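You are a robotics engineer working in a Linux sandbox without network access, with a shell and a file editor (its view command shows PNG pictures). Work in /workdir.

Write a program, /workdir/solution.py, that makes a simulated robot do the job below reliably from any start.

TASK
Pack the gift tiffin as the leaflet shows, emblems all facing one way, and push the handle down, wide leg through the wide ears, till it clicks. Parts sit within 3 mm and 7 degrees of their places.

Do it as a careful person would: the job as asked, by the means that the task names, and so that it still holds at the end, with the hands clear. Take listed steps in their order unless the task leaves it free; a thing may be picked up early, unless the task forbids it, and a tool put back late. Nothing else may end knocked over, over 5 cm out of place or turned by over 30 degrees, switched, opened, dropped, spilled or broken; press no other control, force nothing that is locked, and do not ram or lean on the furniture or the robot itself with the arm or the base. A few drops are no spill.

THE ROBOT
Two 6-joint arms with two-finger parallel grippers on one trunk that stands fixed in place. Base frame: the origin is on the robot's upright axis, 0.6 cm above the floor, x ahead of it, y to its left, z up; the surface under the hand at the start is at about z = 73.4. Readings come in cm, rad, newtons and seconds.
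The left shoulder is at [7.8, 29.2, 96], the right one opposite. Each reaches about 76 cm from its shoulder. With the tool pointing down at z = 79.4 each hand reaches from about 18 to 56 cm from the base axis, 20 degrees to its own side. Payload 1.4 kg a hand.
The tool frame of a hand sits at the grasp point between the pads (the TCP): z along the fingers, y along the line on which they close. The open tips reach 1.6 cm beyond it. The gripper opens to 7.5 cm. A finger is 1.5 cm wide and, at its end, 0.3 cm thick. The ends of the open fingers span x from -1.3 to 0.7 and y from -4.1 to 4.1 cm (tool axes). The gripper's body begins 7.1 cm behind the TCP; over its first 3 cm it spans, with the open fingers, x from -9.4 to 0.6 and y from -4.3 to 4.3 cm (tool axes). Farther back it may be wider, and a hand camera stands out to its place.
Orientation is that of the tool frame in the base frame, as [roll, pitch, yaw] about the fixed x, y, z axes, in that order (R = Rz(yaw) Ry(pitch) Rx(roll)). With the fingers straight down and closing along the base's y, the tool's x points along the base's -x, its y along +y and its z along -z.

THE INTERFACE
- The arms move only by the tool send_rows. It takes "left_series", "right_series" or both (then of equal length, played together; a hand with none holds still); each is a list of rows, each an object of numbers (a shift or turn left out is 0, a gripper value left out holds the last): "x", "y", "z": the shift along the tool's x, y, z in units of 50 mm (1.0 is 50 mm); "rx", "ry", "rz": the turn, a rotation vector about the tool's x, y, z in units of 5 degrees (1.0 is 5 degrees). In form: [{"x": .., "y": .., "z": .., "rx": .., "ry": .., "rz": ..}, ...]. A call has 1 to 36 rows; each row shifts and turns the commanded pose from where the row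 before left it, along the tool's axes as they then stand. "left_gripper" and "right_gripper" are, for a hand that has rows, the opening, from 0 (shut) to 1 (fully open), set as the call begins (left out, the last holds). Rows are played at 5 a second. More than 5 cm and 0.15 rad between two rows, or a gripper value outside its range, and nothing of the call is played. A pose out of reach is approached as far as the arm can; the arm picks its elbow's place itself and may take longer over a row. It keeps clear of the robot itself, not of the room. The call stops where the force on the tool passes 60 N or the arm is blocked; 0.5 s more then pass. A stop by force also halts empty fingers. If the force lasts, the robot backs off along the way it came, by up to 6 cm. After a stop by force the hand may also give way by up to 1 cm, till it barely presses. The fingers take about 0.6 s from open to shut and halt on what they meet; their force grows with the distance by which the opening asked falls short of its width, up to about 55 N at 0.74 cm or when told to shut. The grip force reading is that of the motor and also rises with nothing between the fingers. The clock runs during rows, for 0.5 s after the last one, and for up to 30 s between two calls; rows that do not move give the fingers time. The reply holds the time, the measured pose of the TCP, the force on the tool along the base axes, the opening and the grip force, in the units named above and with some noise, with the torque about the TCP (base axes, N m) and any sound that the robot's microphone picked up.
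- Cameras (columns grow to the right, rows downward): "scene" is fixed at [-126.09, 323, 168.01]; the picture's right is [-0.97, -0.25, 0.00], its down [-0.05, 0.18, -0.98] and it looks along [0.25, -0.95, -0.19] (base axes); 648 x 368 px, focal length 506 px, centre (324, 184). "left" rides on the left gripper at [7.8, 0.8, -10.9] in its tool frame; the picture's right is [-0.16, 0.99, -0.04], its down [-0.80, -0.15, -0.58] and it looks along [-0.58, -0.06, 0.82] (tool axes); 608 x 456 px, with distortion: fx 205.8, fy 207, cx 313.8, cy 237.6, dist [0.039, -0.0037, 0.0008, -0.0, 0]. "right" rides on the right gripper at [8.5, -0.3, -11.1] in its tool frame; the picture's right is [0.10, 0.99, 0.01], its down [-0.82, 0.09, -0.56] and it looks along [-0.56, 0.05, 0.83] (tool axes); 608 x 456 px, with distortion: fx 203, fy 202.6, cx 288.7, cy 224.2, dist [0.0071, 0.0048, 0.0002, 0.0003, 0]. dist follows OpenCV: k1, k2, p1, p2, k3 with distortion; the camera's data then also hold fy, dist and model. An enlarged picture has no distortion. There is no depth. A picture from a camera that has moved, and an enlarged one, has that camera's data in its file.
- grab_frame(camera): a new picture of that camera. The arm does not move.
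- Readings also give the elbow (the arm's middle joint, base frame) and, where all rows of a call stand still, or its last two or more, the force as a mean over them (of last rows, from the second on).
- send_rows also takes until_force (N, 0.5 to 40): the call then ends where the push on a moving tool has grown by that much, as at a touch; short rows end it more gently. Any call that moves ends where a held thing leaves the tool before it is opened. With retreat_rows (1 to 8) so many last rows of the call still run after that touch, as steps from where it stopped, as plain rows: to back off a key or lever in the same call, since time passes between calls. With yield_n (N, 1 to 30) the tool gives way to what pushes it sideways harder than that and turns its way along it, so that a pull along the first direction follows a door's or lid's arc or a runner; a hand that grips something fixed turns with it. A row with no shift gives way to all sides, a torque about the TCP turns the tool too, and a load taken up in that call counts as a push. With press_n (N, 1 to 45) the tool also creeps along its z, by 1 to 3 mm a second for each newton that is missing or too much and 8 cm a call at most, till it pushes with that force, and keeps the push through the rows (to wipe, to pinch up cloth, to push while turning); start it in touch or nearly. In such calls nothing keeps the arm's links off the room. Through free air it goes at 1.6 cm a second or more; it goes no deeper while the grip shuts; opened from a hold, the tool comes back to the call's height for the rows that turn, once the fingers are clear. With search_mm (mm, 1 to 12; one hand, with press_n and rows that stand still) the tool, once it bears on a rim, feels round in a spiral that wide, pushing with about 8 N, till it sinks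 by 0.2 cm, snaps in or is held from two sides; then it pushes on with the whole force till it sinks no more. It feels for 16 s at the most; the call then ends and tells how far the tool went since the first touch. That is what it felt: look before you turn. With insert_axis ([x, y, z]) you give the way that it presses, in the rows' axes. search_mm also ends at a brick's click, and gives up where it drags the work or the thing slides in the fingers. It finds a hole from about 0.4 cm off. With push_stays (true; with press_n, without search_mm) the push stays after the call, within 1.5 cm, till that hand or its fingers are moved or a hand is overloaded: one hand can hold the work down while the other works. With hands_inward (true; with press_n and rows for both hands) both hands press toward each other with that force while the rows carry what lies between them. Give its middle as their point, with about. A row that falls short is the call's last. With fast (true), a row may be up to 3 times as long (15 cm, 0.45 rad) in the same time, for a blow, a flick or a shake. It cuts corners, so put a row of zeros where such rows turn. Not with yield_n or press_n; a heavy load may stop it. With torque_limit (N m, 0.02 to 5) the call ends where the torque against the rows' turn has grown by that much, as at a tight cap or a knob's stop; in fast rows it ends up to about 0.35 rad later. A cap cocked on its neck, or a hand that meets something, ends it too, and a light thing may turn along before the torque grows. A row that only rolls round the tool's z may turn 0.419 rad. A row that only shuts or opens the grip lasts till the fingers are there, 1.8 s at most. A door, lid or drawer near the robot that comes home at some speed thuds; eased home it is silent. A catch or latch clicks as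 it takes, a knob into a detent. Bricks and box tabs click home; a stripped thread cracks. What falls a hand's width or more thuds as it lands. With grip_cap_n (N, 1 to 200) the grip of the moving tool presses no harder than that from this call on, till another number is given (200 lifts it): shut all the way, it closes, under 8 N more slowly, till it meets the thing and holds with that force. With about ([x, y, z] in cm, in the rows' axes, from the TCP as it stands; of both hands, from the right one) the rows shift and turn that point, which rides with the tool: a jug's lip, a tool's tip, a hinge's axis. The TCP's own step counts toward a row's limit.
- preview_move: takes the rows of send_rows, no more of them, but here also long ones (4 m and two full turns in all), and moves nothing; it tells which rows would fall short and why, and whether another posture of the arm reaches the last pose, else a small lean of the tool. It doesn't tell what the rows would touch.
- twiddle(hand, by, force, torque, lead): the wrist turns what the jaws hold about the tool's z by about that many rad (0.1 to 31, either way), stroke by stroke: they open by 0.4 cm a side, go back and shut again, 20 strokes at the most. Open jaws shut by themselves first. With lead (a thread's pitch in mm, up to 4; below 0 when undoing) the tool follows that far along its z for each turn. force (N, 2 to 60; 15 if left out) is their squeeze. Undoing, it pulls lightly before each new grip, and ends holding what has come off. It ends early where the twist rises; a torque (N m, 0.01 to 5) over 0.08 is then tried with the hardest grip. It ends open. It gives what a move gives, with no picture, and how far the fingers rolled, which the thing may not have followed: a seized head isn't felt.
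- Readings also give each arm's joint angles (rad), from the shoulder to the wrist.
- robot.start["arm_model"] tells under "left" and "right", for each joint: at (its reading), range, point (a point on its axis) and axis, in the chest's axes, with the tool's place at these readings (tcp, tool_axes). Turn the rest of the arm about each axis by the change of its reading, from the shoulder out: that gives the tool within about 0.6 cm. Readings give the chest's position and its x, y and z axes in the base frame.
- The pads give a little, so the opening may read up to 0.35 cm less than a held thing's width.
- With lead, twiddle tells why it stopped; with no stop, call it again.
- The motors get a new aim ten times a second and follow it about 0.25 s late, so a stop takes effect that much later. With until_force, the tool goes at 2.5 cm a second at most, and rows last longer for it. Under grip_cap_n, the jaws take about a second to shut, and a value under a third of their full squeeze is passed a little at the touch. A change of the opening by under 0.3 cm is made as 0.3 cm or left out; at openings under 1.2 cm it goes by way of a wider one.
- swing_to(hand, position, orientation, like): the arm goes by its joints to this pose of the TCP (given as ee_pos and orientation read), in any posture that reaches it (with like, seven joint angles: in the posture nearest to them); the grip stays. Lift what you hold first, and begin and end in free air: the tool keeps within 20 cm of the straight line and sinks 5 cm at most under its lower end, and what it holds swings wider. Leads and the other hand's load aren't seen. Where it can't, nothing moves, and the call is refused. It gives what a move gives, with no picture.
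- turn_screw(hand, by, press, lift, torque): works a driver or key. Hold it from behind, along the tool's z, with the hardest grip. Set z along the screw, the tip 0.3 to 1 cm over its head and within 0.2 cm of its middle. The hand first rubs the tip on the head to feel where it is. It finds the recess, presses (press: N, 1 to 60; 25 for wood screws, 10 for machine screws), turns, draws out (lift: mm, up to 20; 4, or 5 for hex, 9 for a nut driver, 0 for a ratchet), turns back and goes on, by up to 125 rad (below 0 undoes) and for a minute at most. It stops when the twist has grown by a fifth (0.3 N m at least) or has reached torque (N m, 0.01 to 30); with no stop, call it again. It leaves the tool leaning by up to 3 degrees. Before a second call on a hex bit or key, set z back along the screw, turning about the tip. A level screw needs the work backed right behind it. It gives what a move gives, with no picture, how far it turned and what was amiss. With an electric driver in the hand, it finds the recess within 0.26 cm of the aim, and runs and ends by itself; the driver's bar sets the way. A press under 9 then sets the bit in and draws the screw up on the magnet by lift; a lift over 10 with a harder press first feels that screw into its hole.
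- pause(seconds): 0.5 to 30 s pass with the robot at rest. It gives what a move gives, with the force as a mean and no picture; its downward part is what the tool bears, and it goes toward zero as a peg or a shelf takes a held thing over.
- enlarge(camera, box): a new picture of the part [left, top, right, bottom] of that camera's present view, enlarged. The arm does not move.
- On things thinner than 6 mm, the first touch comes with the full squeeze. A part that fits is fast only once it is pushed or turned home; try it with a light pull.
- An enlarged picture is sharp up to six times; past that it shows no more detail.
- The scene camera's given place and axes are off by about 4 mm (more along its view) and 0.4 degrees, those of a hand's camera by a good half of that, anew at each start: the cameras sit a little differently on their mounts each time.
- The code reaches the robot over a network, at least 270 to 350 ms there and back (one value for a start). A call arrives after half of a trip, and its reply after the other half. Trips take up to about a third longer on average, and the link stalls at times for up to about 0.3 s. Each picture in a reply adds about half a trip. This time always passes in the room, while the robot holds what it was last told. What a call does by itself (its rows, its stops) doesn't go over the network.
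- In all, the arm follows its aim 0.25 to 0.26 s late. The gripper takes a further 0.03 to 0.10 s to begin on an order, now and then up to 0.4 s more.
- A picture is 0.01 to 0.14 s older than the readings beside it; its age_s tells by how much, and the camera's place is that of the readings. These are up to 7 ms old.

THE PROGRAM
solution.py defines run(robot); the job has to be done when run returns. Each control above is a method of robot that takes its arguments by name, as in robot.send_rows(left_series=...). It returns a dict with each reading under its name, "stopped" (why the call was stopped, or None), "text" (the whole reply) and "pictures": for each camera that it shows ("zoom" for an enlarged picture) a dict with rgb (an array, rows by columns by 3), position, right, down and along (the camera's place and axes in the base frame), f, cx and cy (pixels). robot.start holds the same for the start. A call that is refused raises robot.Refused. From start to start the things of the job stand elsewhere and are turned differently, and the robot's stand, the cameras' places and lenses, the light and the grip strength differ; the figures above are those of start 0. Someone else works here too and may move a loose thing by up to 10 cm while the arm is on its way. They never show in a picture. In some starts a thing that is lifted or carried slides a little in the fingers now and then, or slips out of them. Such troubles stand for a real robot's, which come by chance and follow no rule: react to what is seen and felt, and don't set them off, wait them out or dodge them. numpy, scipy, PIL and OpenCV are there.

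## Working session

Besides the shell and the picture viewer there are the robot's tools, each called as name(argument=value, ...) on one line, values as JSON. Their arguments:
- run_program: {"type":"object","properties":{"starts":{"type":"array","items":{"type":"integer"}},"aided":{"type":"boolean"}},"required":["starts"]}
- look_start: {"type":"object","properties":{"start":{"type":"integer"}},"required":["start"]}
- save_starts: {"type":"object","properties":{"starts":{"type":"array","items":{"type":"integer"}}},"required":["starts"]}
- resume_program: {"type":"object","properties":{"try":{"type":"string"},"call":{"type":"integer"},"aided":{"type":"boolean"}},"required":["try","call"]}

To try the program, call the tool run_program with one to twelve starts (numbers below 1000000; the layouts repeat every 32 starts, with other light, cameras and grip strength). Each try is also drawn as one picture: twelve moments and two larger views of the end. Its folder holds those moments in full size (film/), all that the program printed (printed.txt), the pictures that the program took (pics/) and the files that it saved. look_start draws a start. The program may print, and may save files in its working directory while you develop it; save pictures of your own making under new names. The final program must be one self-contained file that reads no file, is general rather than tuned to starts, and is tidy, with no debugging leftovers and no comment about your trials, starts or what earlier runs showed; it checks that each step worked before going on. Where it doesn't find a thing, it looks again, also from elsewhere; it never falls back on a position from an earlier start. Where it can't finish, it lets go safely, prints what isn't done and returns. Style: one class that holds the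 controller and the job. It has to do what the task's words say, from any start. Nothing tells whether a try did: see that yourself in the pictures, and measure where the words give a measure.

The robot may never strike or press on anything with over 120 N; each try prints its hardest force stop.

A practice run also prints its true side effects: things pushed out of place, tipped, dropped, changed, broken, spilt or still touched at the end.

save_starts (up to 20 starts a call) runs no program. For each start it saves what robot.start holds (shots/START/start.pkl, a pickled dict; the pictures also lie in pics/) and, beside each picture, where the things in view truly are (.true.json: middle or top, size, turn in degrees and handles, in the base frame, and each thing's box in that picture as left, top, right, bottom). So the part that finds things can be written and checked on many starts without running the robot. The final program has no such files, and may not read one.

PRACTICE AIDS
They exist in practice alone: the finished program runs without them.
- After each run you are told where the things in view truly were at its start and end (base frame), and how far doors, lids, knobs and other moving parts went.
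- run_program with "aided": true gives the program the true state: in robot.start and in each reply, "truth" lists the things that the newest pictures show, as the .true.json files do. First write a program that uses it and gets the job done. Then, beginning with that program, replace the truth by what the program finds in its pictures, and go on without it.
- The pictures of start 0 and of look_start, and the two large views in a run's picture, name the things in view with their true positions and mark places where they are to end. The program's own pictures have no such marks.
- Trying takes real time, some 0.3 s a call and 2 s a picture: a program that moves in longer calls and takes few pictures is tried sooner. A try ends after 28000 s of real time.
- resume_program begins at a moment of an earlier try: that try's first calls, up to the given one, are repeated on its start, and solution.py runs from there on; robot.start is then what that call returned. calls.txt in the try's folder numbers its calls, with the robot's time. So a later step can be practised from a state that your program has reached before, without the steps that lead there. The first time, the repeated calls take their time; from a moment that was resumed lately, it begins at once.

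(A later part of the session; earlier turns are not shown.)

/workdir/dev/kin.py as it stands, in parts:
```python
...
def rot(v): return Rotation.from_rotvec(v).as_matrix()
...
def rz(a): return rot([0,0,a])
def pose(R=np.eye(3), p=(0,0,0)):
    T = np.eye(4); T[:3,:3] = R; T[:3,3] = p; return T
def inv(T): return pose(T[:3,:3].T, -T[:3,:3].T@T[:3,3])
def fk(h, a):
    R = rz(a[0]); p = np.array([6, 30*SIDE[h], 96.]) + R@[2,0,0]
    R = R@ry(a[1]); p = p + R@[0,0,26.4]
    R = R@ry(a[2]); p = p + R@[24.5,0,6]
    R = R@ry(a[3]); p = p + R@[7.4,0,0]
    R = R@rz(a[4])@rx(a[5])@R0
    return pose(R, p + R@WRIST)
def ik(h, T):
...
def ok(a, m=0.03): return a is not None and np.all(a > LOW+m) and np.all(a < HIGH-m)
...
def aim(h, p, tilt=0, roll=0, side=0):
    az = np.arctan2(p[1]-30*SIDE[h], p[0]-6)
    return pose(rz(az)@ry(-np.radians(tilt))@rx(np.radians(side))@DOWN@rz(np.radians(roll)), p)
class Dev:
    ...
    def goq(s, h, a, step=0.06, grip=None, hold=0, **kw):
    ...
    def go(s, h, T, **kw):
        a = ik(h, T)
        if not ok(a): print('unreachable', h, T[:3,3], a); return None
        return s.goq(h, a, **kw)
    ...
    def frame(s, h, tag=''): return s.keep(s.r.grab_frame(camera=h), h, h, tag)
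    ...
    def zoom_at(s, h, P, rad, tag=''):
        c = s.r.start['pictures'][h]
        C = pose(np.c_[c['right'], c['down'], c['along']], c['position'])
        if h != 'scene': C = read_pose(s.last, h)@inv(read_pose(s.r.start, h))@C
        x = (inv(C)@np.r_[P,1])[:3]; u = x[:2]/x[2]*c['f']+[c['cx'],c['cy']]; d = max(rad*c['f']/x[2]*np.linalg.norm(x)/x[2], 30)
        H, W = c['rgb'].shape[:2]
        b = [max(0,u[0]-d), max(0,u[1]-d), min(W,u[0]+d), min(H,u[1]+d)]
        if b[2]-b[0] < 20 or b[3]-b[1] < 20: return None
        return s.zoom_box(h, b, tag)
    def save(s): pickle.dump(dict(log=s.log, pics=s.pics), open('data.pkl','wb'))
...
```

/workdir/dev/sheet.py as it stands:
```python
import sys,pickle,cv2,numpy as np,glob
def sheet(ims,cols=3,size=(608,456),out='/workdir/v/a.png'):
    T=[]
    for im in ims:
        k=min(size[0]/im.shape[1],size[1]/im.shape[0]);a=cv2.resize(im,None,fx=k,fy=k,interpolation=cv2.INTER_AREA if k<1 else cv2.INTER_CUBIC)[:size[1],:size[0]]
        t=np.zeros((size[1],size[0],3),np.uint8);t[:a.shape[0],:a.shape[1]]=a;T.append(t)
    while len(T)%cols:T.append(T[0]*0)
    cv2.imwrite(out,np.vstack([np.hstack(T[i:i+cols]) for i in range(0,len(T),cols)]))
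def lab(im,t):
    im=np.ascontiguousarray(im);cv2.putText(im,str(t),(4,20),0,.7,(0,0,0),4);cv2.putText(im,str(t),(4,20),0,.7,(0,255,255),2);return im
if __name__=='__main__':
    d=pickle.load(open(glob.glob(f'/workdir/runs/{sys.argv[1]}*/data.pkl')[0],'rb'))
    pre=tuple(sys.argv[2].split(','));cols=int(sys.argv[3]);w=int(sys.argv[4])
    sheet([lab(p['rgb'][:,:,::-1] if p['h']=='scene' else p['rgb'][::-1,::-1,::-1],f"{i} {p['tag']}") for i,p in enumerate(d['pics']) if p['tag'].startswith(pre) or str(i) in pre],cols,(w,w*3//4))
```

View /workdir/v/b.png

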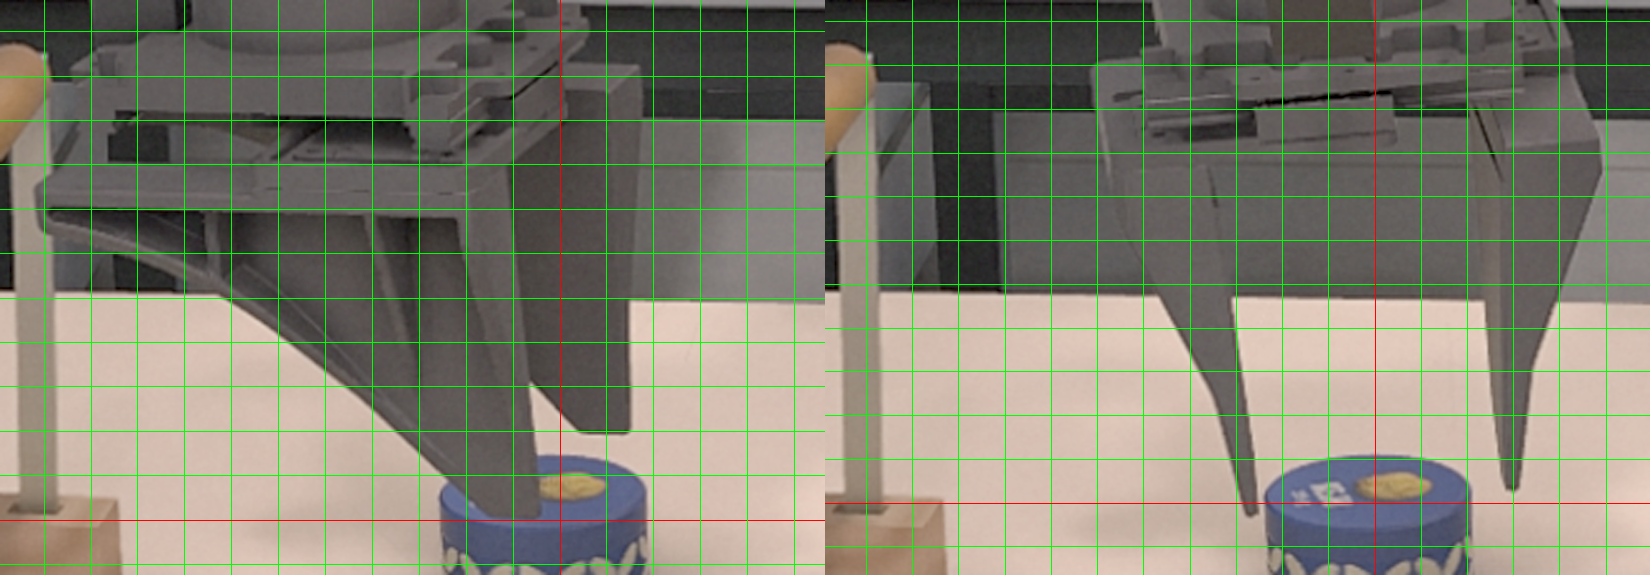

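View /workdir/v/a.png

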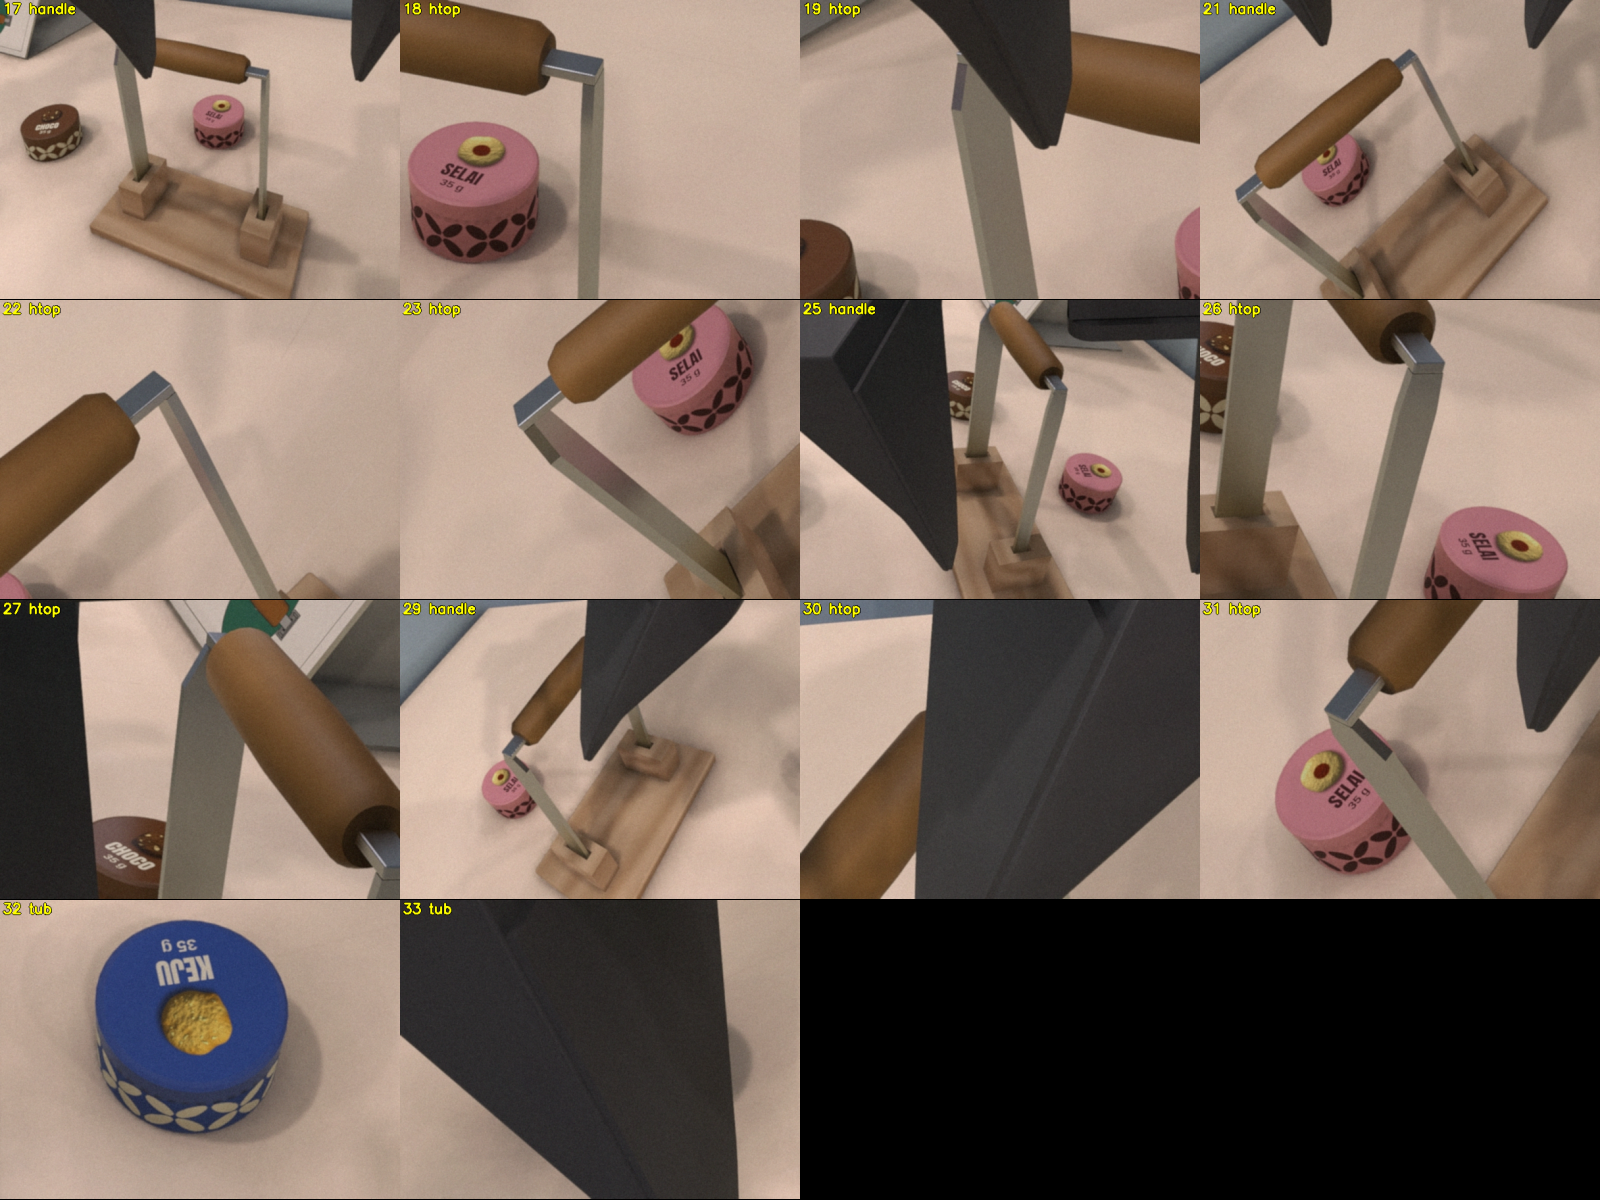

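```bash
cd /workdir
cat > dev/e3.py <<'E'
def run(robot):
    d = Dev(robot); rng=np.random.default_rng(1)
    tr = robot.start['truth']
    hd = np.array([t for t in tr if t['name']=='tiffin handle'][0]['centre'])
    tins=[t for t in tr if 'tiffin tin' in t['name']]; rest=[t for t in tr if 'tub' in t['name'] or 'lid' in t['name']]
    def clear(h,a):
        T=fk(h,a)
        for q in ([0,4,1.6],[0,-4,1.6],[10,0,-11],[-9.4,4,-7],[-9.4,-4,-7]):
            p=T[:3,:3]@q+T[:3,3]
            if p[2]<87 or (np.linalg.norm(p[:2]-hd[:2])<13 and p[2]<96) or (p[0]>54 and p[1]>15) or p[0]<19: return False
        return True
    def free(T,P):
        v=(inv(T)@np.r_[P,1])[:3]-[8,0,-11]
        return 3<np.degrees(np.arctan2(-v[0],v[2]))<26 and abs(v[1])<0.8*v[2]
    d.go('right',aim('right',[30,-40,101],10))
    for h,N in (('left',30),('right',14)):
        n=0
        for it in range(200000):
            t=tins[0] if h=='right' else (tins+rest)[rng.integers(len(tins+rest))]
            p=[rng.uniform(26,54),rng.uniform(-10,60) if h=='left' else rng.uniform(-20,30),rng.uniform(88,108)]
            T=aim(h,p,rng.uniform(0,50),rng.uniform(-100,100),rng.uniform(-20,20))
            if not free(T,t['centre']) or not any(free(T,k['centre']) for k in tins): continue
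            a=ik(h,T)
            if not ok(a,.06) or a[2]<-1.0 or not all(clear(h,d.cmd[h]+(a-d.cmd[h])*k) for k in np.linspace(.15,1,12)): continue
            d.goq(h,a,hold=4)
            d.frame(h,'f')
            for k in [k for k in tins if free(T,k['centre'])][:2]+[k for k in rest if free(T,k['centre'])][:2]:
                z=d.zoom_at(h,np.array(k['centre']),k['size'][0]/2+2.2,k['name'])
                if z: z['obj']=k
            n+=1
            if n>=N: break
        if h=='left':
            d.go('left',aim('left',[35,30,104],25));d.go('left',aim('left',[20,55,101],10))
    d.save()
E
cat dev/kin.py dev/e3.py > solution.py
```

```text
(no output)
```

run_program(starts=[1,8], aided=true)

```text
start 1: the program ran to its end; ended at 285 s after 200 calls; force stops 0; side effects: none; picture: runs/007_start1/film.png
truly, at the start (base frame, cm): deep tiffin tin middle [34.6, 22.3, 78.5], turned -25.0 degrees; choco cookie tub middle [34.0, -2.8, 76.4], turned 168.0 degrees; choco cookie tub middle [51.0, 12.1, 76.4], turned -50.0 degrees; yellow tiffin tin middle [31.9, 37.9, 77.2], turned -46.0 degrees; cheese cookie tub middle [40.1, -18.3, 76.4], turned 124.0 degrees; red tiffin tin middle [29.4, 52.6, 77.2], turned -118.0 degrees; jam cookie tub middle [60.7, -2.0, 76.4], turned -87.0 degrees; tiffin lid middle [44.4, 50.8, 76.3], turned 76.0 degrees; tiffin handle middle [50.4, -6.5, 83.9], turned -82.0 degrees; handle stand middle [50.7, -6.5, 76.8], turned -82.0 degrees
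truly, at the end (base frame, cm): deep tiffin tin middle [34.6, 22.3, 78.5], turned -25.0 degrees; choco cookie tub middle [34.0, -2.8, 76.4], turned 168.0 degrees; choco cookie tub middle [51.0, 12.1, 76.4], turned -50.0 degrees; yellow tiffin tin middle [31.9, 37.9, 77.2], turned -46.0 degrees; cheese cookie tub middle [40.1, -18.3, 76.4], turned 124.0 degrees; red tiffin tin middle [29.4, 52.6, 77.2], turned -118.0 degrees; jam cookie tub middle [60.7, -2.0, 76.4], turned -87.0 degrees; tiffin lid middle [44.4, 50.8, 76.3], turned 76.0 degrees; handle stand middle [50.7, -6.5, 76.8], turned -82.0 degrees; leaflet middle [67.0, 52.9, 88.6], turned -83.0 degrees

start 8: the program ran to its end; ended at 289 s after 202 calls; force stops 0; side effects: none; picture: runs/007_start8/film.png
truly, at the start (base frame, cm): deep tiffin tin middle [41.9, 6.5, 77.8], turned 133.0 degrees; choco cookie tub middle [59.1, -0.8, 75.6], turned -10.0 degrees; choco cookie tub middle [48.9, -5.0, 75.6], turned 68.0 degrees; yellow tiffin tin middle [38.2, 48.8, 76.4], turned -178.0 degrees; cheese cookie tub middle [38.4, -7.7, 75.6], turned 96.0 degrees; red tiffin tin middle [35.0, 27.3, 76.4], turned -102.0 degrees; jam cookie tub middle [30.2, 4.6, 75.6], turned 10.0 degrees; tiffin lid middle [50.6, 25.3, 75.5], turned 145.0 degrees; tiffin handle middle [62.1, -15.8, 83.2], turned -137.0 degrees; handle stand middle [62.3, -16.0, 76.1], turned -137.0 degrees
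truly, at the end (base frame, cm): deep tiffin tin middle [41.9, 6.5, 77.8], turned 133.0 degrees; choco cookie tub middle [59.1, -0.8, 75.6], turned -10.0 degrees; choco cookie tub middle [48.9, -5.0, 75.6], turned 68.0 degrees; yellow tiffin tin middle [38.2, 48.8, 76.4], turned -178.0 degrees; cheese cookie tub middle [38.4, -7.7, 75.6], turned 96.0 degrees; red tiffin tin middle [35.0, 27.3, 76.4], turned -102.0 degrees; jam cookie tub middle [30.2, 4.6, 75.6], turned 10.0 degrees; tiffin lid middle [50.6, 25.3, 75.5], turned 145.0 degrees; tiffin handle middle [62.1, -15.8, 83.2], turned -137.0 degrees; handle stand middle [62.3, -16.0, 76.1], turned -137.0 degrees
```

```bash
cd /workdir; python3 - <<'E'
import sys;sys.path.insert(0,'dev')
from sheet import *
ims=[]
for r in ('007_start1','007_start8'):
  d=pickle.load(open(f'runs/{r}/data.pkl','rb'))
  Z=[(i,p) for i,p in enumerate(d['pics']) if p['tag']!='f']
  ims+=[lab(p['rgb'][::-1,::-1,::-1],i) for i,p in Z[1::11][:10]]
sheet(ims,5,(340,255))
E
```

```text
(no output)
```

View /workdir/v/a.png

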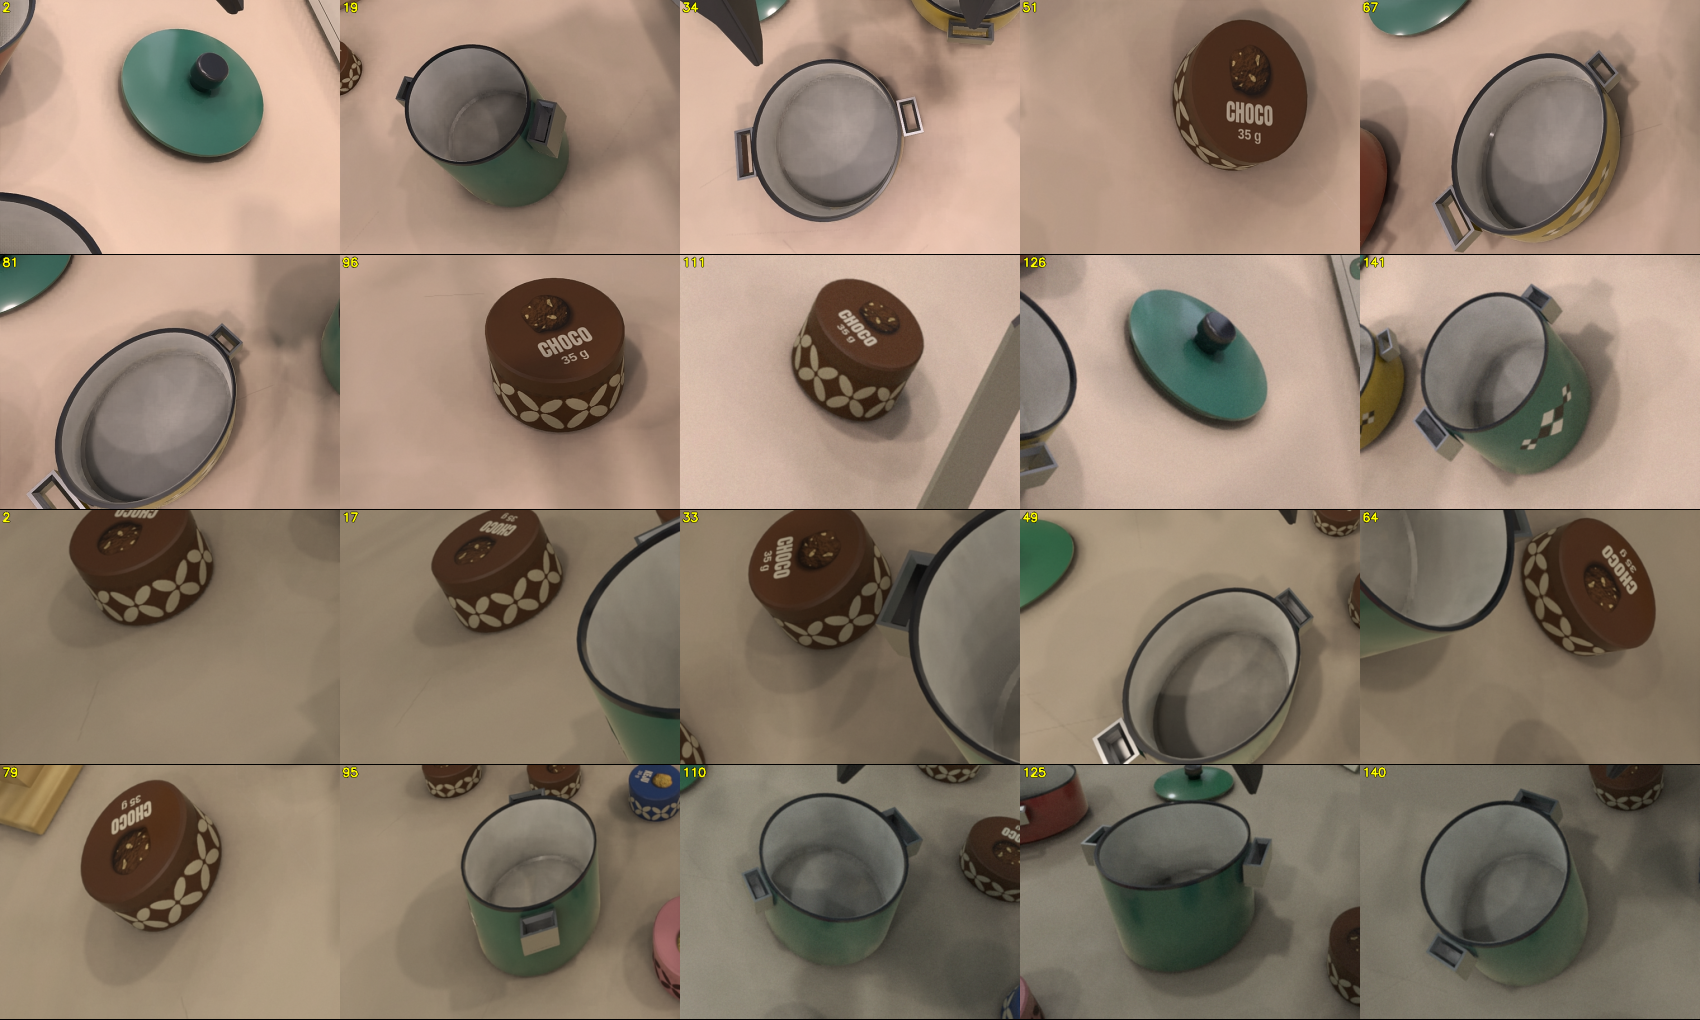

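```bash
cd /workdir; python3 - <<'E'
import sys;sys.path.insert(0,'dev')
from sheet import *
d=pickle.load(open(f'runs/007_start1/data.pkl','rb'))['pics'];e=pickle.load(open(f'runs/007_start8/data.pkl','rb'))['pics']
g=lambda p:(255*(p['rgb'][::-1,::-1,::-1]/255.)**.7).astype(np.uint8)
sheet([g(d[19])[60:390,80:450],g(d[34])[90:410,80:450],g(d[67])[70:456,110:490],g(e[125])[50:400,90:470]],2,(800,680))
E
```

```text
(no output)
```

View /workdir/v/a.png

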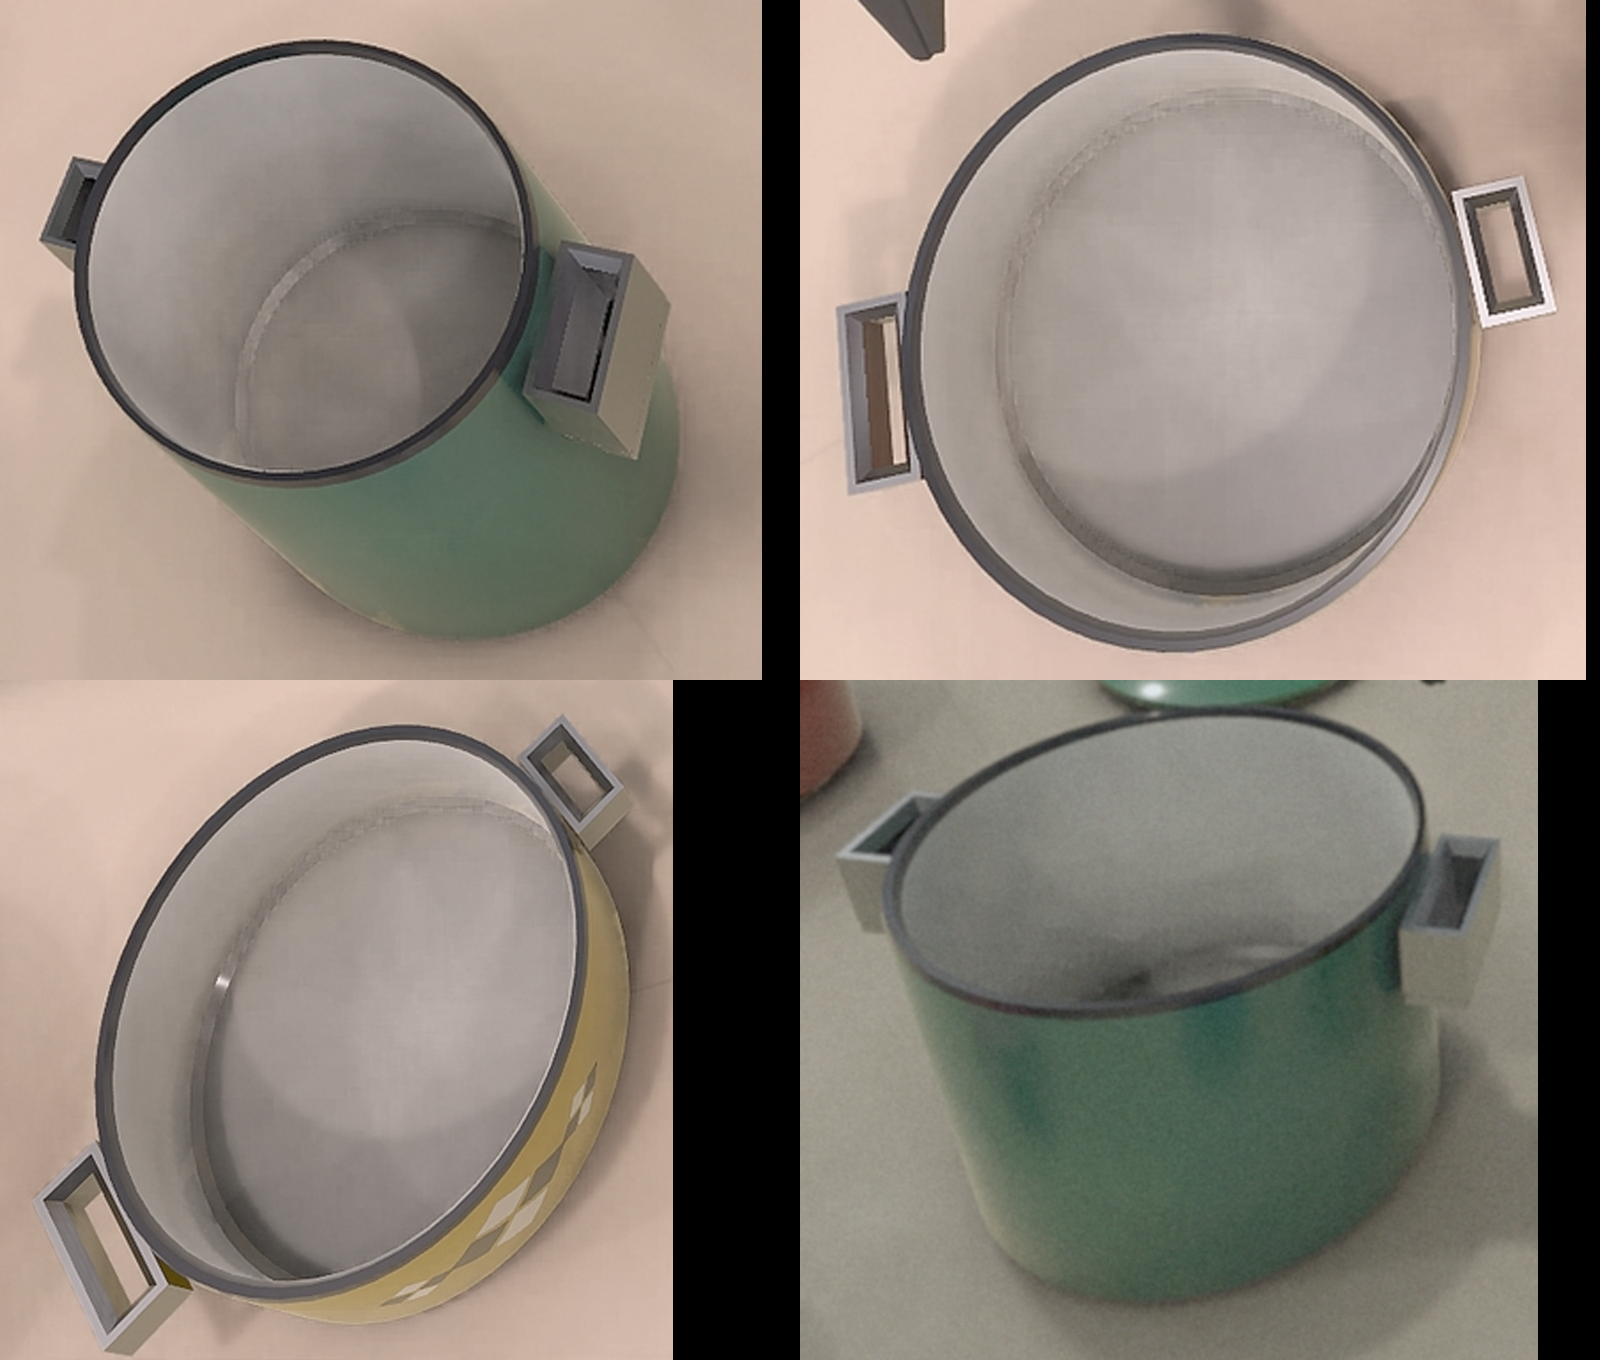

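```bash
mkdir -p /workdir/src; cd /workdir; cat > dev/vis0.py <<'E'
import numpy as np, cv2
from types import SimpleNamespace as Record
from scipy.spatial import ConvexHull
from scipy.ndimage import gaussian_filter1d
from kin import *
def unit(v): return v/np.maximum(np.linalg.norm(v,axis=-1,keepdims=True),1e-12)
def apply(T,p): return np.asarray(p)@T[:3,:3].T+T[:3,3]
def lathe(profile,n=48):
    a=np.arange(n)*2*np.pi/n
    return np.array([(r*np.cos(t),r*np.sin(t),z) for r,z in profile for t in a])
def block(xs,ys,zs): return np.array([(x,y,z) for x in xs for y in ys for z in zs],float)
def make_shape(solids,wires=(),step=0.25):
    rows=[];planes=[];base=0
    for k,v in enumerate(solids):
        hull=ConvexHull(v);eq=hull.equations
        planes.append(np.unique(eq.round(5),axis=0))
        for f,(tri,nb) in enumerate(zip(hull.simplices,hull.neighbors)):
            for j,g in enumerate(nb):
                if g<f or eq[f,:3]@eq[g,:3]>0.99999: continue
                a,b=np.delete(tri,j);L=np.linalg.norm(v[b]-v[a]);n=max(1,int(round(L/step)))
                for t in (np.arange(n)+.5)/n:
                    rows.append(np.r_[v[a]+t*(v[b]-v[a]),(v[b]-v[a])/L,eq[f,:3],eq[g,:3],k,base+a,base+b,t])
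        base+=len(v)
    r=np.array(rows)
    return Record(points=r[:,:3],tangents=r[:,3:6],faces=r[:,6:12].reshape(-1,2,3),solid=r[:,12].astype(int),planes=planes,wires=wires,ab=r[:,13:16],solids=solids)
def hidden(points,eye,planes,grow=0.0):
    d0=points@planes[:,:3].T+planes[:,3]-grow; d1=planes[:,:3]@eye+planes[:,3]-grow
    with np.errstate(divide='ignore',invalid='ignore'): t=d0/(d0-d1)
    enter=np.where(d0>0,np.where(d1>0,2,t),0).max(1); leave=np.where((d0<=0)&(d1>0),t,1).min(1)
    return enter<leave
def edges(shape,eye):
    ray=unit(eye-shape.points);front=np.einsum('nij,nj->ni',shape.faces,ray)
    sil=front[:,0]*front[:,1]<0
    crease=(front.min(1)>0.15)&(np.einsum('ni,ni->n',shape.faces[:,0],shape.faces[:,1])<0.3)
    i=np.flatnonzero(sil|crease);P=shape.points[i];keep=np.ones(len(i),bool)
    for k,pl in enumerate(shape.planes): keep&=(shape.solid[i]==k)|~hidden(P,eye,pl,0.04)
    i=i[keep];P,T,S,pol,W=shape.points[i],shape.tangents[i],shape.solid[i],np.zeros(len(i)),np.where(sil[i],1,.5)
    N=unit(np.cross(T,eye-P));N*=np.sign(np.einsum('ni,ni->n',N,shape.faces[i].sum(1)))[:,None]
    for r,z,rho in shape.wires:
        k=~((S==0)&(P[:,2]>z-0.3));P,T,S,pol,W,N,i=P[k],T[k],S[k],pol[k],W[k],N[k],i[k]
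        c=lathe([(r,z)],96);t=unit(np.cross([0,0,1],c));n=unit(np.cross(t,eye-c))
        P=np.r_[P,c+rho*n,c-rho*n];T=np.r_[T,t,t];N=np.r_[N,n,-n];S=np.r_[S,[-1]*192];pol=np.r_[pol,[1]*192];W=np.r_[W,[1]*192];i=np.r_[i,[-1]*192]
    return Record(P=P,T=T,N=N,S=S,pol=pol,W=W,i=i)
def make_view(p):
    im=p['rgb'].astype(np.float32);im=im/np.percentile(im,80)
    r,g,b=cv2.split(np.sqrt(im+0.03));im=cv2.merge([(r+g+b)/3,(r-g),(r+g)/2-b])
    return Record(im=cv2.GaussianBlur(im,(0,0),0.8),f=p['f'],c=np.array([p['cx'],p['cy']])-0.5,size=np.array(im.shape[1::-1]),rgb=p['rgb'],
        C=pose(Rotation.from_matrix(np.c_[p['right'],p['down'],p['along']]).as_matrix(),p['position']))
def project(v,X): return X[...,:2]/np.maximum(X[...,2:],1e-3)*v.f+v.c
def in_picture(v,e,M):
    X=apply(M,e.P);u=project(v,X);t=unit(project(v,X+.01*e.T@M[:3,:3].T)-u);n=np.c_[-t[:,1],t[:,0]]
    n*=np.sign(np.sum(n*(project(v,X+.01*e.N@M[:3,:3].T)-u),1))[:,None]
    return X,u,t,n
def orient_map(v,k):
    im=cv2.GaussianBlur(cv2.resize(v.im,None,fx=1/k,fy=1/k,interpolation=cv2.INTER_AREA),(0,0),0.7)
    gx,gy=cv2.Sobel(im,-1,1,0)/8,cv2.Sobel(im,-1,0,1)/8
    xx,yy,xy=(gx*gx).sum(2),(gy*gy).sum(2),(gx*gy).sum(2);d=xx+yy+0.02**2
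    return np.dstack([(xx-yy)/d,2*xy/d,gx[...,0]/np.sqrt(d),gy[...,0]/np.sqrt(d)])
def coarse(v,shape,cands,reach,mid,only=None):
    z=apply(cands[0],mid)[2];k=max(1,0.11*v.f/z);om=orient_map(v,k);R=int(reach*v.f/z/k)+1;best=(-9,None)
    H,W=om.shape[:2];pad=cv2.copyMakeBorder(om,2*R,2*R,2*R,2*R,cv2.BORDER_CONSTANT)
    for M in cands:
        e=edges(shape,inv(M)[:3,3]);X,u,t,n=in_picture(v,e,M);q=np.rint((u+.5)/k-.5).astype(int)
        w=np.where(e.pol[:,None]>0,np.c_[0*n,n],np.c_[n[:,0]**2-n[:,1]**2,2*n[:,0]*n[:,1],0*n])*e.W[:,None]
        ok_=(q>=-R).all(1)&(q<[W+R,H+R]).all(1);s=np.zeros((2*R+1,2*R+1),np.float32)
        for (x,y),wi in zip(q[ok_]+R,w[ok_].astype(np.float32)): s+=pad[y:y+2*R+1,x:x+2*R+1]@wi
        s/=e.W.sum();y,x=np.unravel_index(s.argmax(),s.shape)
        if s[y,x]>best[0]:
            m=apply(M,mid);best=(s[y,x],pose(p=np.r_[np.array([x-R,y-R])*k*m[2]/v.f,0])@M)
    return best
def find_edges(v,u,t,n,pol,spread):
    L=int(2.5*spread)+4;o=np.arange(-L,L+1.)
    g=(u[:,None,None]+t[:,None,None]*np.array([-3,-1.5,0,1.5,3])[:,None,None]+n[:,None,None]*o[:,None]).astype(np.float32)
    prof=cv2.remap(v.im,g.reshape(-1,len(o),2),None,cv2.INTER_LINEAR,borderMode=cv2.BORDER_REPLICATE).reshape(len(u),5,-1,3).mean(1)
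    d=gaussian_filter1d(prof,1.0,axis=1,order=1,mode='nearest');m=np.linalg.norm(d,axis=2)
    a,b,c=m[:,:-2],m[:,1:-1],m[:,2:];peak=(b>a)&(b>=c)&(b>0.006)&((pol[:,None]==0)|(d[:,1:-1,0]>0))
    s=peak*b/(b+0.03)*np.exp(-.5*(o[1:-1]/spread)**2);j=s.argmax(1);r=np.arange(len(u));a,b,c=a[r,j],b[r,j],c[r,j]
    return o[1:-1][j]+.5*(a-c)/np.minimum(a-2*b+c,-1e-9)*(s[r,j]>0),(s[r,j]>0)*b/(b+0.015)
def refine(v,shape,M,mid,prior=(.02,.02,.02,30,30,30)):
    M0=M
    for spread in (.2,.14,.1,.07,.05,.04,.04):
        e=edges(shape,inv(M)[:3,3]);X,u,t,n=in_picture(v,e,M);px=v.f/X[:,2];sp=max(1.5,spread*px.mean())
        inside=(u>4).all(1)&(u<v.size-5).all(1)
        off,w0=find_edges(v,u,t,n,e.pol,sp);w0=w0*inside*e.W
        g=np.c_[n,-(n*X[:,:2]).sum(1)/X[:,2]];sc=np.linalg.norm(g,axis=1);g=(g/sc[:,None])@M[:3,:3];res=off/px/sc
        J=np.c_[g,np.cross(e.P,g)];x=np.zeros(6)
        for _ in range(5):
            w=w0/(1+((res-J@x)/(0.5*sp/px))**2)**2
            A=J.T@(J*w[:,None]);x=np.linalg.solve(A+np.diag(prior),J.T@(w*res))
        M=M@pose(rot(x[3:]),x[:3])
    res=res-J@x;good=(w0>0)&(np.abs(res)<np.maximum(.05,1.2/px))
    return Record(M=M,A=A,J=J,res=res,w=w,e=e,u=u,n=n,off=off,good=good,inside=inside,support=(good*e.W).sum()/max(1,(inside*e.W).sum()),g=g)
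def draw(v,f,k=1):
    im=cv2.resize((255*(v.rgb[:,:,::-1]/255.)**.7).astype(np.uint8),None,fx=k,fy=k,interpolation=cv2.INTER_CUBIC)
    for u,g in zip(f.u,f.good): cv2.circle(im,tuple(np.rint(((u+.5)*k-.5)*16).astype(int)),int(20*k**.5),(0,255,0) if g else (0,0,255),-1,cv2.LINE_AA,4)
    return im[::-1,::-1]
def tin(D):
    s=[lathe([(D['rf'],D['zf']),(D['rb'],D['zb']),(D['r'],D['zc']),(D['r'],D['h']-.02)]),
       block([D['ei'],D['eo']],[-D['en'],D['en']],[D['e0'],D['e1']]),block([-D['ei'],-D['eo']],[-D['ew'],D['ew']],[D['e0'],D['e1']])]
    return s,[(4.52,D['h']-.13,D['rho'])]
def tub(D): return [lathe([(D['rb'],D['zb']),(D['r'],D['z1']),(D['r2'],D['z2']),(D['rt'],3.1)])],[]
def lid(D): return [lathe([(D['r'],D['z0']),(D['r'],D['z1']),(D['rm'],D['zm']),(0.9,D['z2'])]),lathe([(D['k0'],D['kz0']),(D['k1'],D['kz1']),(D['k2'],3.0)],24)],[]
DIM={'deep':(tin,dict(rf=4.1,zf=0,rb=4.5,zb=.2,r=4.6,zc=.5,h=7.5,ei=4.65,eo=5.8,en=1.0,ew=1.5,e0=5.2,e1=7.1,rho=.135)),
     'flat':(tin,dict(rf=4.1,zf=0,rb=4.5,zb=.4,r=4.6,zc=.7,h=4.8,ei=4.65,eo=5.8,en=1.0,ew=1.5,e0=3.3,e1=4.4,rho=.135)),
     'tub':(tub,dict(rb=2.6,zb=0,r=2.72,z1=.15,r2=2.75,z2=2.95,rt=2.6)),
     'lid':(lid,dict(r=4.6,z0=.45,z1=.6,rm=3,zm=1.15,z2=1.5,k0=.8,kz0=1.5,k1=.95,kz1=2.8,k2=.8))}
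def kind(n): return 'deep' if 'deep' in n else 'tub' if 'tub' in n else 'lid' if 'lid' in n else 'flat'
E
cat > dev/fit1.py <<'E'
import sys,time
from vis0 import *
from sheet import *
SH={k:make_shape(*f(D)) for k,(f,D) in DIM.items()}
out=[];ims=[];t0=time.time()
for r in ('007_start1','007_start8'):
  d=pickle.load(open(f'/workdir/runs/{r}/data.pkl','rb'))['pics']
  for i,p in enumerate(d):
    if 'obj' not in p: continue
    o=p['obj'];v=make_view(p);sh=SH[kind(o['name'])]
    M=inv(v.C)@pose(rz(np.radians(o['yaw'])),o['centre'][:2]+[o['foot_top_z'][0]]);mid=np.array([0,0,o['size'][2]*.8]);m=apply(M,mid)
    s,M=coarse(v,sh,[pose(p=m*k)@M for k in (-.06,-.03,0,.03,.06)],4,mid)
    m=apply(M,mid);s,M=coarse(v,sh,[pose(p=m*k)@M for k in (-.04,-.02,0,.02,.04)],.6,mid)
    f=refine(v,sh,M,mid);f=refine(v,sh,f.M,mid)
    out.append(dict(run=r,i=i,M=f.M,support=f.support,kind=kind(o['name']),inside=f.inside.mean()))
    if len(out)%18==0: ims.append(lab(draw(v,f),'%d %.2f %.2f'%(i,s,f.support)))
print(len(out),time.time()-t0)
for k in DIM: print(k,np.percentile([o['support'] for o in out if o['kind']==k],[0,10,50,90]))
pickle.dump(out,open('/workdir/dev/fits.pkl','wb'));sheet(ims,4,(420,315))
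E
cd dev; python3 fit1.py
```

```text
220 13.663643836975098
deep [0.436 0.631 0.732 0.809]
flat [0.572 0.669 0.729 0.817]
tub [0.203 0.625 0.932 0.986]
lid [0.629 0.812 0.854 0.949]
```

View /workdir/v/a.png

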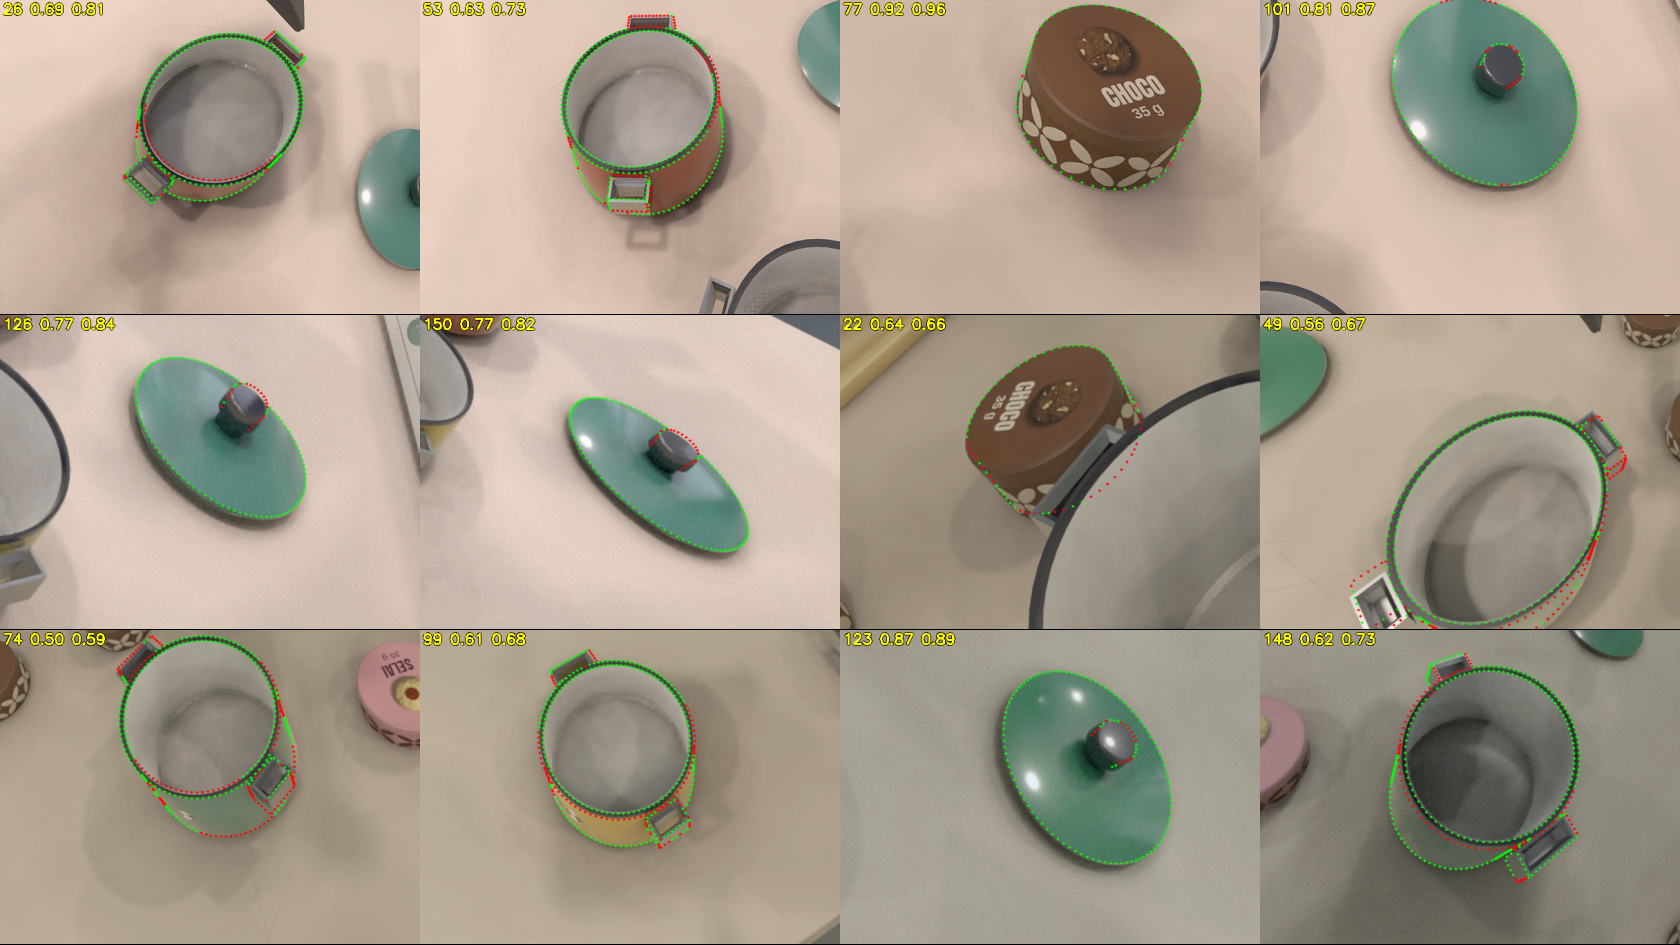

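```bash
cd /workdir/dev; sed -i 's/    return Record(P=P,T=T,N=N,S=S,pol=pol,W=W,i=i)/    W=W*np.linalg.norm(np.cross(T,unit(eye-P)),axis=1)\n    return Record(P=P,T=T,N=N,S=S,pol=pol,W=W,i=i)/' vis0.py
cat > fit2.py <<'E'
import sys,time
from vis0 import *
from sheet import *
def calib(f,D,items,its=8,fixed=()):
    D=dict(D);names=[n for n in D if n not in fixed]
    for it in range(its):
        sh=make_shape(*f(D));V0=np.vstack(sh.solids);dV=[];dW=[]
        for n in names:
            s,w=f({**D,n:D[n]+.01});dV.append((np.vstack(s)-V0)/.01);dW.append((np.array(w)-np.array(sh.wires))/.01)
        H=np.eye(len(names))*3;b=np.zeros(len(names));sup=[]
        for o in items:
            r=refine(o['v'],sh,o['M'],None,prior=(.02,.02,.02,3,3,3));o['M']=r.M;o['f']=r;o['support']=r.support;sup.append(r.support)
            if r.support<.5: continue
            ab=sh.ab[r.e.i];a,bb,t=ab[:,0].astype(int),ab[:,1].astype(int),ab[:,2:]
            Jd=[]
            for dv,dw in zip(dV,dW):
                dp=dv[a]*(1-t)+dv[bb]*t
                if len(dw):
                    k=r.e.i<0;dp[k]=dw[0][1]*np.array([0,0,1])+dw[0][2]*r.e.N[k]
                Jd.append((dp*r.g).sum(1))
            Jd=np.array(Jd).T;w=np.maximum(r.w,.3*r.inside*r.e.W*(r.off!=0)*(it<its-3));B=r.J.T@(Jd*w[:,None]);A=r.J.T@(r.J*w[:,None])+np.eye(6)*1e-2
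            H+=Jd.T@(Jd*w[:,None])-B.T@np.linalg.solve(A,B);b+=Jd.T@(w*r.res)-B.T@np.linalg.solve(A,r.J.T@(w*r.res))
        x=np.linalg.solve(H,b)
        for n,dx in zip(names,x): D[n]=round(float(D[n]+np.clip(dx*1.3,-.15,.15)),3)
    print(np.percentile(sup,[0,10,50,90]),D)
    return D
if __name__=='__main__':
  fits=pickle.load(open('fits.pkl','rb'));P={r:pickle.load(open(f'/workdir/runs/{r}/data.pkl','rb'))['pics'] for r in ('007_start1','007_start8')}
  ims=[];res={}
  for k,(f,D) in DIM.items():
    items=[o for o in fits if o['kind']==k]
    for o in items:o['v']=make_view(P[o['run']][o['i']])
    res[k]=calib(f,D,items,12,fixed=('h','rf','zf','rm')+(('z0',) if k=='lid' and 0 else ()))
    ims+=[lab(draw(o['v'],o['f']),o['i']) for o in items[2::len(items)//3][:3]]
    for o in items:o['A']=o['f'].A;del o['v'],o['f']
  pickle.dump(fits,open('fits2.pkl','wb'));pickle.dump(res,open('dims.pkl','wb'));sheet(ims,3,(500,375))
E
time python3 fit2.py
```

```text
[0.729 0.771 0.852 0.9  ] {'rf': 4.1, 'zf': 0, 'rb': 4.704, 'zb': 0.211, 'r': 4.592, 'zc': 0.35, 'h': 7.5, 'ei': 4.648, 'eo': 5.879, 'en': 1.045, 'ew': 1.423, 'e0': 5.085, 'e1': 6.909, 'rho': 0.128}
[0.699 0.775 0.869 0.926] {'rf': 4.1, 'zf': 0, 'rb': 4.677, 'zb': 0.518, 'r': 4.61, 'zc': 0.482, 'h': 4.8, 'ei': 4.63, 'eo': 5.856, 'en': 1.023, 'ew': 1.402, 'e0': 2.997, 'e1': 4.129, 'rho': 0.122}
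[0.28  0.699 0.973 1.   ] {'rb': 2.629, 'zb': 0.025, 'r': 2.678, 'z1': 0.068, 'r2': 2.744, 'z2': 2.974, 'rt': 2.61}
[0.668 0.934 0.99  1.   ] {'r': 4.636, 'z0': 0.686, 'z1': 0.687, 'rm': 3, 'zm': 1.15, 'z2': 1.5, 'k0': 0.965, 'kz0': 1.484, 'k1': 1.037, 'kz1': 2.809, 'k2': 0.738}
real	0m44.080s
user	0m41.846s
sys	0m1.104s
```

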